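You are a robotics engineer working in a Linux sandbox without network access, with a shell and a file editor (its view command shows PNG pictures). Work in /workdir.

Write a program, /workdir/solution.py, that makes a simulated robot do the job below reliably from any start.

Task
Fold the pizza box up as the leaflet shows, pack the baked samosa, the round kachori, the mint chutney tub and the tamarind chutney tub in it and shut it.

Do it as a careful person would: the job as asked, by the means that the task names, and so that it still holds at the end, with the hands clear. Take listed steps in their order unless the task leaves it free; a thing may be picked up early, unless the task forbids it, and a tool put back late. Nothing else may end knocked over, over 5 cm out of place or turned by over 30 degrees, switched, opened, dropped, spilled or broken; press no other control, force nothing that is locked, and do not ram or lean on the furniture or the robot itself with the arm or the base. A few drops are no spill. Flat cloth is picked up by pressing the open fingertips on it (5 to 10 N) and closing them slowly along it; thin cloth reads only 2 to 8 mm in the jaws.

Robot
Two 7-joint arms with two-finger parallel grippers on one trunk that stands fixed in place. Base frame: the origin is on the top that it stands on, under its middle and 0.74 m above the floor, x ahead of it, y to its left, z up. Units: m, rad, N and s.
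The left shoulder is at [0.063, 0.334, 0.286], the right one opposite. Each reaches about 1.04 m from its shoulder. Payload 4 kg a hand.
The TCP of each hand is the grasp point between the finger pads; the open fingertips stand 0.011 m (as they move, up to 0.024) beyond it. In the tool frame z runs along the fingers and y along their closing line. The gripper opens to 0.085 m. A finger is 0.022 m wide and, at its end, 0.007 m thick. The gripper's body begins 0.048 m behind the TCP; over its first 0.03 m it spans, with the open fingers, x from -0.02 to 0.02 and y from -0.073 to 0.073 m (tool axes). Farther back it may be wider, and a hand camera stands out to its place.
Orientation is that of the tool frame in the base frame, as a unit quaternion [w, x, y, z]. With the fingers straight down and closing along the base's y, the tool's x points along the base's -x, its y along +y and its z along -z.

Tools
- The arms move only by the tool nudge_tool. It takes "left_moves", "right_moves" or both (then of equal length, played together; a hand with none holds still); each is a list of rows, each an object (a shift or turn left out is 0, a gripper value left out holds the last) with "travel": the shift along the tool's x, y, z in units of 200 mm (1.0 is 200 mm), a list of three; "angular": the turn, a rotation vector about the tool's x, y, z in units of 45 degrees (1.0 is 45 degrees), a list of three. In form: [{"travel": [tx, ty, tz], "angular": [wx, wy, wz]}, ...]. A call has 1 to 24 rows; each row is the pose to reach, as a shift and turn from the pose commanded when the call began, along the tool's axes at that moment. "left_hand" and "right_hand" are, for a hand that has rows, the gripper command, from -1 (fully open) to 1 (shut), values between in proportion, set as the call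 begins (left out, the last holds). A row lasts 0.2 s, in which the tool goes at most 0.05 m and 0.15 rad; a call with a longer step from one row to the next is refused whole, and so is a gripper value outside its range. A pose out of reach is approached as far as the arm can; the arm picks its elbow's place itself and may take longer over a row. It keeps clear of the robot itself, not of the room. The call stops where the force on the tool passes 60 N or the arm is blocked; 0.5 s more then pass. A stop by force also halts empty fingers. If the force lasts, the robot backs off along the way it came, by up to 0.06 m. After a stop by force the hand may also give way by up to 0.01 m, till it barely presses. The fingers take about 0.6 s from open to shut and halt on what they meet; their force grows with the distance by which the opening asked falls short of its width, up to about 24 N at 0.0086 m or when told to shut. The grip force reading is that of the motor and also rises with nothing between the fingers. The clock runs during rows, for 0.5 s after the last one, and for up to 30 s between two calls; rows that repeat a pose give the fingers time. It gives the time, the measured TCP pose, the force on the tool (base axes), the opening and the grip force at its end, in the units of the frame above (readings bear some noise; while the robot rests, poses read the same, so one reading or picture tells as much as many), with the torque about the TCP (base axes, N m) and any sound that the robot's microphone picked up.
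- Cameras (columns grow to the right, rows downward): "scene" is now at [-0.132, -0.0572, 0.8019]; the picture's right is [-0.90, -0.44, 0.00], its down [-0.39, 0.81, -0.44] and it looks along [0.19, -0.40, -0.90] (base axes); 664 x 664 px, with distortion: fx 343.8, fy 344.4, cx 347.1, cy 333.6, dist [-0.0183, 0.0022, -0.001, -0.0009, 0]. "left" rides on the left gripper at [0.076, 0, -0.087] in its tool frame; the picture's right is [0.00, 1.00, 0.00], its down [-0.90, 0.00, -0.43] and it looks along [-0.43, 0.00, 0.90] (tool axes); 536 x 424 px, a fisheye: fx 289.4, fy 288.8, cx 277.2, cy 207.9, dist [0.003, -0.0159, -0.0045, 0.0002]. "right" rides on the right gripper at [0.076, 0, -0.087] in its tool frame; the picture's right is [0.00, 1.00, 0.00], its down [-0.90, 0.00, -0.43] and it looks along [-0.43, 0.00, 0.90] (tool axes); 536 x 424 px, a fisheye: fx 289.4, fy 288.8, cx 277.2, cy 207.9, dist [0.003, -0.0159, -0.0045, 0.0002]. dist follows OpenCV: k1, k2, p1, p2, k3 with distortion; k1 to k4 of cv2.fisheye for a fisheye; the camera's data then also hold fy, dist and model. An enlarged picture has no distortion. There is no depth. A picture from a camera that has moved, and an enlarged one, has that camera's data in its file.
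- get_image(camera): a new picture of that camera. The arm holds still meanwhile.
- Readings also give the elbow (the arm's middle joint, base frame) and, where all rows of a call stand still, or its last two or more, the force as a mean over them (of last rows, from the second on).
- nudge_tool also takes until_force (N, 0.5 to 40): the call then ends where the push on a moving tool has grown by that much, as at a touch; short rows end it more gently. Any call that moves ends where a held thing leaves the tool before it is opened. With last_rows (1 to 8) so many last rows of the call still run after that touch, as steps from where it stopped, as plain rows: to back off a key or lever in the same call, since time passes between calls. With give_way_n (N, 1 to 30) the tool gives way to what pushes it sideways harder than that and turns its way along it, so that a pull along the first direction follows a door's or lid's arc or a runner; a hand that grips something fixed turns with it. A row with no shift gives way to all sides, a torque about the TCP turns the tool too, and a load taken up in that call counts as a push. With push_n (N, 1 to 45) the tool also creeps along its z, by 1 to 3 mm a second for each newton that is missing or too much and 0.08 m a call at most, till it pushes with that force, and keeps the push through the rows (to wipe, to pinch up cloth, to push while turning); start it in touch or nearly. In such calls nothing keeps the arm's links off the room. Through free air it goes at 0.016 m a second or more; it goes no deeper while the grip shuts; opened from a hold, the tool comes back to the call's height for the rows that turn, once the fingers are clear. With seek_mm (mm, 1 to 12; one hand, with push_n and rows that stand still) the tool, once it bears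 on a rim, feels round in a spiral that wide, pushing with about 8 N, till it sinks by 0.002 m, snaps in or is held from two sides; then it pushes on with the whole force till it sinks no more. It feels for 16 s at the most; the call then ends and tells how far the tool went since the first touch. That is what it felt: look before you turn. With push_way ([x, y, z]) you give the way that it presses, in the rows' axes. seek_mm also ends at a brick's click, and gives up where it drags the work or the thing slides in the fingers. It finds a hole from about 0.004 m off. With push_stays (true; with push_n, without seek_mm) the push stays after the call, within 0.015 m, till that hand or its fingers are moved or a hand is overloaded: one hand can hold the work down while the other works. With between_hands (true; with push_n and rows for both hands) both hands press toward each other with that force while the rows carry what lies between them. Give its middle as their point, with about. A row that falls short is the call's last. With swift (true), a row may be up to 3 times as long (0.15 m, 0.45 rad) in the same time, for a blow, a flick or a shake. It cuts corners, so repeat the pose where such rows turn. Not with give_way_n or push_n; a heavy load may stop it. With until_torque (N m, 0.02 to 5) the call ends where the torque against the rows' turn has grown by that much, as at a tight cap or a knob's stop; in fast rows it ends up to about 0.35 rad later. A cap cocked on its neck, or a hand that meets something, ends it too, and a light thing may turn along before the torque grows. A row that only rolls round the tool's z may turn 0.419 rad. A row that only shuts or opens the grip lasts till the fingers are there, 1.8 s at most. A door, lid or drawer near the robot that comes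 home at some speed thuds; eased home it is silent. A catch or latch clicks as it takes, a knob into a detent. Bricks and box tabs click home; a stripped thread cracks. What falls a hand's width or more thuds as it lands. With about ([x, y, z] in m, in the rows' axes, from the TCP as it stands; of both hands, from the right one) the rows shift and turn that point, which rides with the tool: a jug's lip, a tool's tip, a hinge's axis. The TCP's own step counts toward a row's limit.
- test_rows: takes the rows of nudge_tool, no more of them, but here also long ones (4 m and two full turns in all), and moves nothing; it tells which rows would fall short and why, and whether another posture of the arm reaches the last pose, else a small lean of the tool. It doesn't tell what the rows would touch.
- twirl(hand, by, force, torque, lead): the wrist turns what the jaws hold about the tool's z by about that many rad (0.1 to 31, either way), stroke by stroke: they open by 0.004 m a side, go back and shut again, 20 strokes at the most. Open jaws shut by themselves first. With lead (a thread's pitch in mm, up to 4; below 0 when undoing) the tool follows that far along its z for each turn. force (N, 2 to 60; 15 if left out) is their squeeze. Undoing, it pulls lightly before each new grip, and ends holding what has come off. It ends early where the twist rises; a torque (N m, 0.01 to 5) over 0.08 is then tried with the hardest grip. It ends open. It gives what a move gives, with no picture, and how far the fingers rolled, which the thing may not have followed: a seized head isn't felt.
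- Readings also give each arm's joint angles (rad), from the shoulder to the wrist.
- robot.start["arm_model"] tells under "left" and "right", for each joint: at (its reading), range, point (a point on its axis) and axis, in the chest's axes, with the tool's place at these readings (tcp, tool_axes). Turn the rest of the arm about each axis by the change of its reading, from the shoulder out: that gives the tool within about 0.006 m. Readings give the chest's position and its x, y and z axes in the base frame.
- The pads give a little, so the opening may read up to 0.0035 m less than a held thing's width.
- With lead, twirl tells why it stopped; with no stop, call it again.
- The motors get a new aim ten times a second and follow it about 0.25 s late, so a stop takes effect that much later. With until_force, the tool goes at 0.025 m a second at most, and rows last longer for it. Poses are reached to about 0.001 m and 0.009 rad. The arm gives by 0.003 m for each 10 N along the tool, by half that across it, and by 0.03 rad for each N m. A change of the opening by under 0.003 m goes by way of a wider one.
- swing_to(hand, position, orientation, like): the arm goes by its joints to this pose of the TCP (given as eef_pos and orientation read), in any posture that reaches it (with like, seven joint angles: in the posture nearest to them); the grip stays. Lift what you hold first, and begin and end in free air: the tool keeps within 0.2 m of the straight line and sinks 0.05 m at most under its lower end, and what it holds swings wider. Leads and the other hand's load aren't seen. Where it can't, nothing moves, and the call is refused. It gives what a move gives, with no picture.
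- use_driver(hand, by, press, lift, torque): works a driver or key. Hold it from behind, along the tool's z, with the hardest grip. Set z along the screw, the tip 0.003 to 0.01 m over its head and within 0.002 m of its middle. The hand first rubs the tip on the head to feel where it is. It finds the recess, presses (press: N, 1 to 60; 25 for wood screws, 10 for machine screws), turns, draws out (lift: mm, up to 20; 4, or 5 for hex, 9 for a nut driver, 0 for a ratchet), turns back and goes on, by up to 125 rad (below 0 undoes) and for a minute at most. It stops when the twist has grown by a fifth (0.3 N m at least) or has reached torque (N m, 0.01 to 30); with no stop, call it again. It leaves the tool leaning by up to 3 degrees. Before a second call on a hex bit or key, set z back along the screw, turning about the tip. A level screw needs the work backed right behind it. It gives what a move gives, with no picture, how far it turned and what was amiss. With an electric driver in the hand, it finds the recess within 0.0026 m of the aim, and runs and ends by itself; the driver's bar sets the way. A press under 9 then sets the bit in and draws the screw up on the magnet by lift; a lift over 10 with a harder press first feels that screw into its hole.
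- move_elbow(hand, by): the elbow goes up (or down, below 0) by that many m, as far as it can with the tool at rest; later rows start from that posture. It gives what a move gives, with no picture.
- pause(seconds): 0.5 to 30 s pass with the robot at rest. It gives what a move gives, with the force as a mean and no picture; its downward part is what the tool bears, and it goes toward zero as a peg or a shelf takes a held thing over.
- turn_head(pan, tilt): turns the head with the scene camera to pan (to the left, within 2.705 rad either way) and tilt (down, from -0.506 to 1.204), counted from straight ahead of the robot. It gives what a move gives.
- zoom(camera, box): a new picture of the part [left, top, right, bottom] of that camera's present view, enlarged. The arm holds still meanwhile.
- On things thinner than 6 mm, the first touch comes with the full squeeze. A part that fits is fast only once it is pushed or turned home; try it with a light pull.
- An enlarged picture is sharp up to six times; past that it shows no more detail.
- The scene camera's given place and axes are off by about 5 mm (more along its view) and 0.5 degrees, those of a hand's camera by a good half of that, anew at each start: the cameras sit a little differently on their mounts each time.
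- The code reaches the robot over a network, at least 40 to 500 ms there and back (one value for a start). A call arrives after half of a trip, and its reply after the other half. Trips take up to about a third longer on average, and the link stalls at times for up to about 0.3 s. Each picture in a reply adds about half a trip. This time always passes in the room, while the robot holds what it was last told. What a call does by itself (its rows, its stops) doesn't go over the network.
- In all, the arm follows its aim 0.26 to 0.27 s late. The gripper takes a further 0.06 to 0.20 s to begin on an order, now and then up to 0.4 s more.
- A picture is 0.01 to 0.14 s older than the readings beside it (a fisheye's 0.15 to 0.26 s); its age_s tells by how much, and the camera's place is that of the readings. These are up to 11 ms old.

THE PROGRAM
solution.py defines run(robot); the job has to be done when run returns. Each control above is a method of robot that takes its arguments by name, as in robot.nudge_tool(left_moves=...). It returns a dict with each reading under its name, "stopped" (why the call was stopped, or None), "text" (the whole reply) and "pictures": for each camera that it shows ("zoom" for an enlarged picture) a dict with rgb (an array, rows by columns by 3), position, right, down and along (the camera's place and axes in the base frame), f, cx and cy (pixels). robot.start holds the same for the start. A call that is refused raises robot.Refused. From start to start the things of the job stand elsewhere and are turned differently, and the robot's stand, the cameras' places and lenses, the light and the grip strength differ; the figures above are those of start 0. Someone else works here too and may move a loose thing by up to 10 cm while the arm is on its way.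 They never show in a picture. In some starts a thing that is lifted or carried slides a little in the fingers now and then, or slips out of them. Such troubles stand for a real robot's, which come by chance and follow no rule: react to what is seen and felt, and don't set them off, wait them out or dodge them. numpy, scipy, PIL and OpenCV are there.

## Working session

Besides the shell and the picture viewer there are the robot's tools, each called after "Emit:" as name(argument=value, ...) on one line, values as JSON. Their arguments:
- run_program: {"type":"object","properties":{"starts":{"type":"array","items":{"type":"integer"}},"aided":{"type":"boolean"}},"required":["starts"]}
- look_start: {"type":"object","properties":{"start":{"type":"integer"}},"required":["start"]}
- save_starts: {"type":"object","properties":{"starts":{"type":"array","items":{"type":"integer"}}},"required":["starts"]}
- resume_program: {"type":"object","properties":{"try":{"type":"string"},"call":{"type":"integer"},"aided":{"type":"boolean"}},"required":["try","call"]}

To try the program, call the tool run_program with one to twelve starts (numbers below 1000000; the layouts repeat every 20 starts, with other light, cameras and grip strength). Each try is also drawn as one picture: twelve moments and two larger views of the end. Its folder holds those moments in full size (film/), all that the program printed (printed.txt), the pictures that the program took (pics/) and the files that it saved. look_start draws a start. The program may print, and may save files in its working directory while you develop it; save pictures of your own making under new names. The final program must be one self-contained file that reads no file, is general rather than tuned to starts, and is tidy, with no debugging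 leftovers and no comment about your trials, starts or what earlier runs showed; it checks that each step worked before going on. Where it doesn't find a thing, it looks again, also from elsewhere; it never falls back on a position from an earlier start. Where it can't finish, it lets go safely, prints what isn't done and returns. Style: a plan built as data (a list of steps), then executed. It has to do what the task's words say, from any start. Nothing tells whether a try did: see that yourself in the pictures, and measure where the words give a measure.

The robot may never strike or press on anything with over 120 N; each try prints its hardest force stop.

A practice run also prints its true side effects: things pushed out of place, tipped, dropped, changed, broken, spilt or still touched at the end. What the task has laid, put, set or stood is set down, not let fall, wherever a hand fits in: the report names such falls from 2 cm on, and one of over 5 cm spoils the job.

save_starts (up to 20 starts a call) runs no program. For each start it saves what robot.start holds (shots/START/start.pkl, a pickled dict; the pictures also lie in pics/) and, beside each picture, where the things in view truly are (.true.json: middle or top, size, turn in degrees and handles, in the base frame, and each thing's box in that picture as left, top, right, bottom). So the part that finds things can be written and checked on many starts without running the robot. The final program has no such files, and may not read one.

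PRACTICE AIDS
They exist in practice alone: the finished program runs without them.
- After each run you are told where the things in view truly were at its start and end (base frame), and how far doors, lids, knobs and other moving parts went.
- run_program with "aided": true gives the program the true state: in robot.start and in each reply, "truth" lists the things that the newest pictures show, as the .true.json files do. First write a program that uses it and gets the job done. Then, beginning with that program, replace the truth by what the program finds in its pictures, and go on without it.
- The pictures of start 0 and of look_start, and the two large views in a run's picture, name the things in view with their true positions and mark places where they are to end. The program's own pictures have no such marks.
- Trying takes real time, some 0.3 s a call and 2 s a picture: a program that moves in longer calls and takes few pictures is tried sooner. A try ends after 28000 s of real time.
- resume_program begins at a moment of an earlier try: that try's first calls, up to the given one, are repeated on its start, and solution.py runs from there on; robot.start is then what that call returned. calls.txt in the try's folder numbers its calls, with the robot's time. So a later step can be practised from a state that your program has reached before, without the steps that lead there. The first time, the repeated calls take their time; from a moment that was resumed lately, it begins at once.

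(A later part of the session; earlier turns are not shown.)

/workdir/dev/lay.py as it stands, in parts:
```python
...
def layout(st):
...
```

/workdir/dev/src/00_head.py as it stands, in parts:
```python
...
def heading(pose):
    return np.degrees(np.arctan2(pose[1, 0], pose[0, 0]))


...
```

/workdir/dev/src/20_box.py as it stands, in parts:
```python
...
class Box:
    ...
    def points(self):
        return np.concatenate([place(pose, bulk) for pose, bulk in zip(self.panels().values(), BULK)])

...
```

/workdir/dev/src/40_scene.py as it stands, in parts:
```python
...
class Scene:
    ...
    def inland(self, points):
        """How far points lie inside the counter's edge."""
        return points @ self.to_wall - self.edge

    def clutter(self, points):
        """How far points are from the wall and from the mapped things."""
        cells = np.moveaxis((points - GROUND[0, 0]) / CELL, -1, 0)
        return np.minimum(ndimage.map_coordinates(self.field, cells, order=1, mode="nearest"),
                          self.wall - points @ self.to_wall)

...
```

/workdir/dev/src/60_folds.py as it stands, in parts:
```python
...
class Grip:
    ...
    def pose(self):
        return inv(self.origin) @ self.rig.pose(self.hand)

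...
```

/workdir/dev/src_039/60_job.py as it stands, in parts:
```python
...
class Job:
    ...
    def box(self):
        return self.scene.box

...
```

```bash
cd /workdir && cat dev/e11.py && cat dev/t23.py | head -60 && cat dev/shots.py
```

```text
import pickle
SHOTS = []


def snap(job, tag, cam):
    r = job.rig.robot.get_image(camera=cam)
    absorb(r)
    SHOTS.append(dict(tag=tag, cam=cam, pic=r["pictures"][cam], truth=dict(TRUTH), seen=[t["name"] for t in r.get("truth") or []],
                      reading={k: v for k, v in job.rig.reading.items() if k not in ("pictures", "truth", "arm_model")}, width=dict(job.rig.width)))


def run(robot):
    job = Job(robot)
    rig = job.rig
    def look(tag):
        mid = place(job.box.pose, (0, 0.06, 0))
        h = job.look_down(mid, heading(job.box.pose), 0.27 if job.box.angles["back wall"] < 20 else 0.33)
        snap(job, tag, h); snap(job, tag, "scene")
        if job.box.pose[2, 2] > 0.99: job.scene.box = true_box()
    def do(f, *a):
        print("--", f.__name__, *[x for x in a if isinstance(x, str)])
        f(*a)
        if job.box.pose[2, 2] > 0.99: job.scene.box = true_box()
        look(f.__name__ + " " + "".join(x for x in a if isinstance(x, str)))
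    try:
        pan = robot.start["head pan, tilt"][0]
        for p in (-1.3, 0, 1.3):
            rig.call("turn_head", pan=p, tilt=1.1); snap(job, "head", "scene")
        rig.call("turn_head", pan=pan, tilt=1.15)
        diagonal = 20 < heading(job.box.pose) < 70
        for hand in HANDS:
            rig.go(hand, [raised(rig.aim[hand], max(0.001, 0.34 - rig.aim[hand][2, 3]))])
        for y in (-0.85, -0.6, -0.35, -0.1, 0.15, 0.4):
            if diagonal and y > 0.1: continue
            hand = "right" if y < -0.2 else "left"
            for yaw in (180, 0):
                ok = list(itertools.islice(job.planner.approach(hand, [shift(0.33, y, 0.34) @ rz(yaw) @ DOWN], OPEN), 1))
                if ok and not (diagonal and len(ok[0][0]) > 1):
                    job.travel(ok[0][0], {}); snap(job, "survey", hand)
                    break
            else: print("no look at", y)
        if not (abs(heading(job.box.pose)) < 10 and job.box.pose[1, 3] < 0): return
        look("flat")
        do(job.drag, shift(0.347, -0.237) @ rz(heading(job.box.pose)))
        for n in ("right side", "left side"):
            do(job.fold_side, n)
        do(job.carry_box, shift(0.344, -0.237))
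        for n in ("right back ear", "left back ear", "left front ear", "right front ear"):
            do(job.fold_ear, n)
        do(job.roll_front)
        do(job.carry_box, shift(0.344, -0.32))
        do(job.raise_lid)
        for n, most in (("right wing", 168), ("left wing", 168), ("flap", 110)):
            job.let_go()
            job.note("unrocked", "left"); job.scene.box = true_box()
            job.fold_on_lid(n, most)
            job.let_go()
            job.note("unrocked", "left"); job.scene.box = true_box(); look(n)
        for n, x, y in (("baked samosa", -1, 1), ("round kachori", 1, -1), ("mint chutney tub", 1, 1), ("tamarind chutney tub", -1, -1)):
            try: do(job.move_item, n, job.box.pose @ shift(0.035 * x, 0.035 * y, CARD) @ rz(45 * x * y))
            except Failed as e: print("FAILED", e)
        do(job.shut)
    except Failed as e:
        print("FAILED", e)
    finally:
        pickle.dump(SHOTS, open("shots.pkl", "wb"))
    job.let_go()
    job.note("end", "right")
from lay import *
import sys
st=int(sys.argv[1]);sc,rig=layout(st);P=Planner(rig,sc);F=folds()
fixed=np.r_[TRUNK,rig.arms['left'].stub,rig.arms['right'].stub]
ims=[];k=7;rng=np.random.default_rng(0);IDX=eval(sys.argv[3])
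for f in [F[i] for i in IDX]:
    im=base_im(sc,k);n=0;good=[]
    while n<350:
        B=shift(rng.uniform(0.12,0.65),rng.uniform(-0.7,0.45))@rz(rng.uniform(0,360))
        if sc.inland(B[:3,3])<0.05 or sc.inland(place(B,(0,0.08,0)))<0.03: continue
        pts=place(B,f.bulk);hi=pts[pts[:,2]>0.008]
        if sc.clutter(pts).min()<0.005 or gaps(np.c_[hi,0*hi[:,0]][None],fixed[None])[0,0]<0.01: continue
        n+=1;p=P.pairs(f,B,SNACKS);col=(120,0,0) if not p else (255,160,0) if p[0][0]<0.05 else (255,255,0) if p[0][0]<0.08 else (0,255,0)
        if p: cv2.line(im,tuple(px(B[:3,3],k)),tuple(px(place(B,(0,0.035,0)),k)),col,1,cv2.LINE_AA);good.append(p[0][0])
        cv2.circle(im,tuple(px(B[:3,3],k)),3 if p else 2,col,-1)
    print(st,f.name,len(good),np.round(np.sort(good)[-3:],3))
    a,b=px((-0.1,-0.8),k),px((0.7,0.5),k)
    ims.append(im[a[1]:b[1],a[0]:b[0]][::-1,::-1])
sheet(ims,2,900,[F[i].name for i in IDX],out=f'/workdir/my/{sys.argv[2]}.png')
import pickle,sys,numpy as np
from PIL import Image,ImageDraw
def load(run): return pickle.load(open(f'/workdir/runs/{run}/shots.pkl','rb'))
def sheet(ims,cols,S,labels=None,out='/workdir/my/a.png'):
    ims=[Image.fromarray(np.asarray(i,np.uint8)).convert('RGB') for i in ims]
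    ims=[i.resize((S,int(S*i.height/i.width))) for i in ims]
    rows=(len(ims)+cols-1)//cols;Hs=[max(i.height for i in ims[r*cols:(r+1)*cols]) for r in range(rows)]
    M=Image.new('RGB',(cols*S,sum(Hs)))
    for k,i in enumerate(ims):
        if labels: ImageDraw.Draw(i).text((3,3),str(labels[k]),fill=(255,255,0))
        M.paste(i,(k%cols*S,sum(Hs[:k//cols])))
    M.save(out)
```

```bash
cd /workdir && cat > dev/t25.py <<'EOF'
from lay import *
for st in range(20):
    sc,rig=layout(st);p=sc.box.points()
    cols=np.array([(0.06,0.33),(0.06,-0.33),(-0.03,0)])
    print(st,sc.box.pose[:2,3],round(heading(sc.box.pose)),'clutter %.3f'%sc.clutter(p).min(),'bases',(norm(p[:,None,:2]-cols,axis=-1).min(0)-0.05),'inland %.2f'%sc.inland(sc.box.pose[:3,3]),'wall',sc.to_wall[:2],round(sc.wall,2),round(sc.edge,2),len(p))
EOF
cd dev && OMP_NUM_THREADS=1 python3 t25.py
```

```text
0 [ 0.186 -0.681] -174 clutter 0.052 bases [0.766 0.109 0.45 ] inland 0.24 wall [-1. -0.] 0.29 -0.43 264
1 [ 0.202 -0.531] -168 clutter 0.076 bases [ 0.619 -0.025  0.315] inland 0.20 wall [-1. -0.] 0.29 -0.4 264
2 [ 0.247 -0.358] 167 clutter 0.070 bases [ 0.443 -0.002  0.2  ] inland 0.16 wall [-1.    -0.009] 0.3 -0.4 264
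3 [ 0.246 -0.209] -4 clutter 0.072 bases [ 0.156 -0.011  0.104] inland 0.17 wall [-1. -0.] 0.28 -0.42 264
4 [ 0.242 -0.309] -165 clutter 0.110 bases [ 0.412 -0.009  0.141] inland 0.17 wall [-1.    -0.009] 0.3 -0.4 264
5 [ 0.205 -0.781] 162 clutter 0.012 bases [0.85  0.212 0.55 ] inland 0.21 wall [-1. -0.] 0.28 -0.42 264
6 [ 0.233 -0.205] 40 clutter 0.004 bases [ 0.146  0.022 -0.036] inland 0.27 wall [0.701 0.713] 0.44 -0.26 264
7 [ 0.18  -0.152] 169 clutter 0.011 bases [ 0.226 -0.04   0.045] inland 0.23 wall [-1.    -0.009] 0.3 -0.4 264
8 [ 0.244 -0.487] -162 clutter 0.110 bases [ 0.581 -0.011  0.296] inland 0.16 wall [-1. -0.] 0.29 -0.4 264
9 [ 0.282 -0.629] -172 clutter 0.159 bases [0.728 0.104 0.432] inland 0.14 wall [-1. -0.] 0.29 -0.43 264
10 [ 0.264 -0.534] -163 clutter 0.095 bases [0.633 0.02  0.346] inland 0.14 wall [-1. -0.] 0.29 -0.4 264
11 [0.234 0.26 ] 1 clutter 0.043 bases [-0.014  0.346  0.115] inland 0.29 wall [1. 0.] 0.64 -0.05 264
12 [ 0.186 -0.532] 171 clutter 0.012 bases [ 0.602 -0.017  0.306] inland 0.24 wall [-1. -0.] 0.29 -0.43 264
13 [ 0.27  -0.238] 171 clutter 0.102 bases [0.336 0.004 0.147] inland 0.14 wall [-1.    -0.009] 0.3 -0.4 264
14 [ 0.157 -0.714] -174 clutter -0.001 bases [0.796 0.139 0.477] inland 0.26 wall [-1. -0.] 0.29 -0.42 264
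15 [ 0.201 -0.502] 170 clutter 0.057 bases [ 0.574 -0.02   0.289] inland 0.20 wall [-1. -0.] 0.29 -0.4 264
16 [ 0.225 -0.689] -159 clutter 0.039 bases [0.767 0.142 0.482] inland 0.19 wall [-1. -0.] 0.29 -0.42 264
17 [ 0.239 -0.541] -152 clutter 0.016 bases [0.62  0.018 0.351] inland 0.19 wall [-1. -0.] 0.29 -0.43 264
18 [0.171 0.166] 0 clutter 0.005 bases [-0.04   0.244  0.012] inland 0.24 wall [1.    0.009] 0.64 -0.06 264
19 [ 0.203 -0.198] 46 clutter 0.014 bases [ 0.161  0.003 -0.038] inland 0.26 wall [0.701 0.713] 0.44 -0.26 264
```

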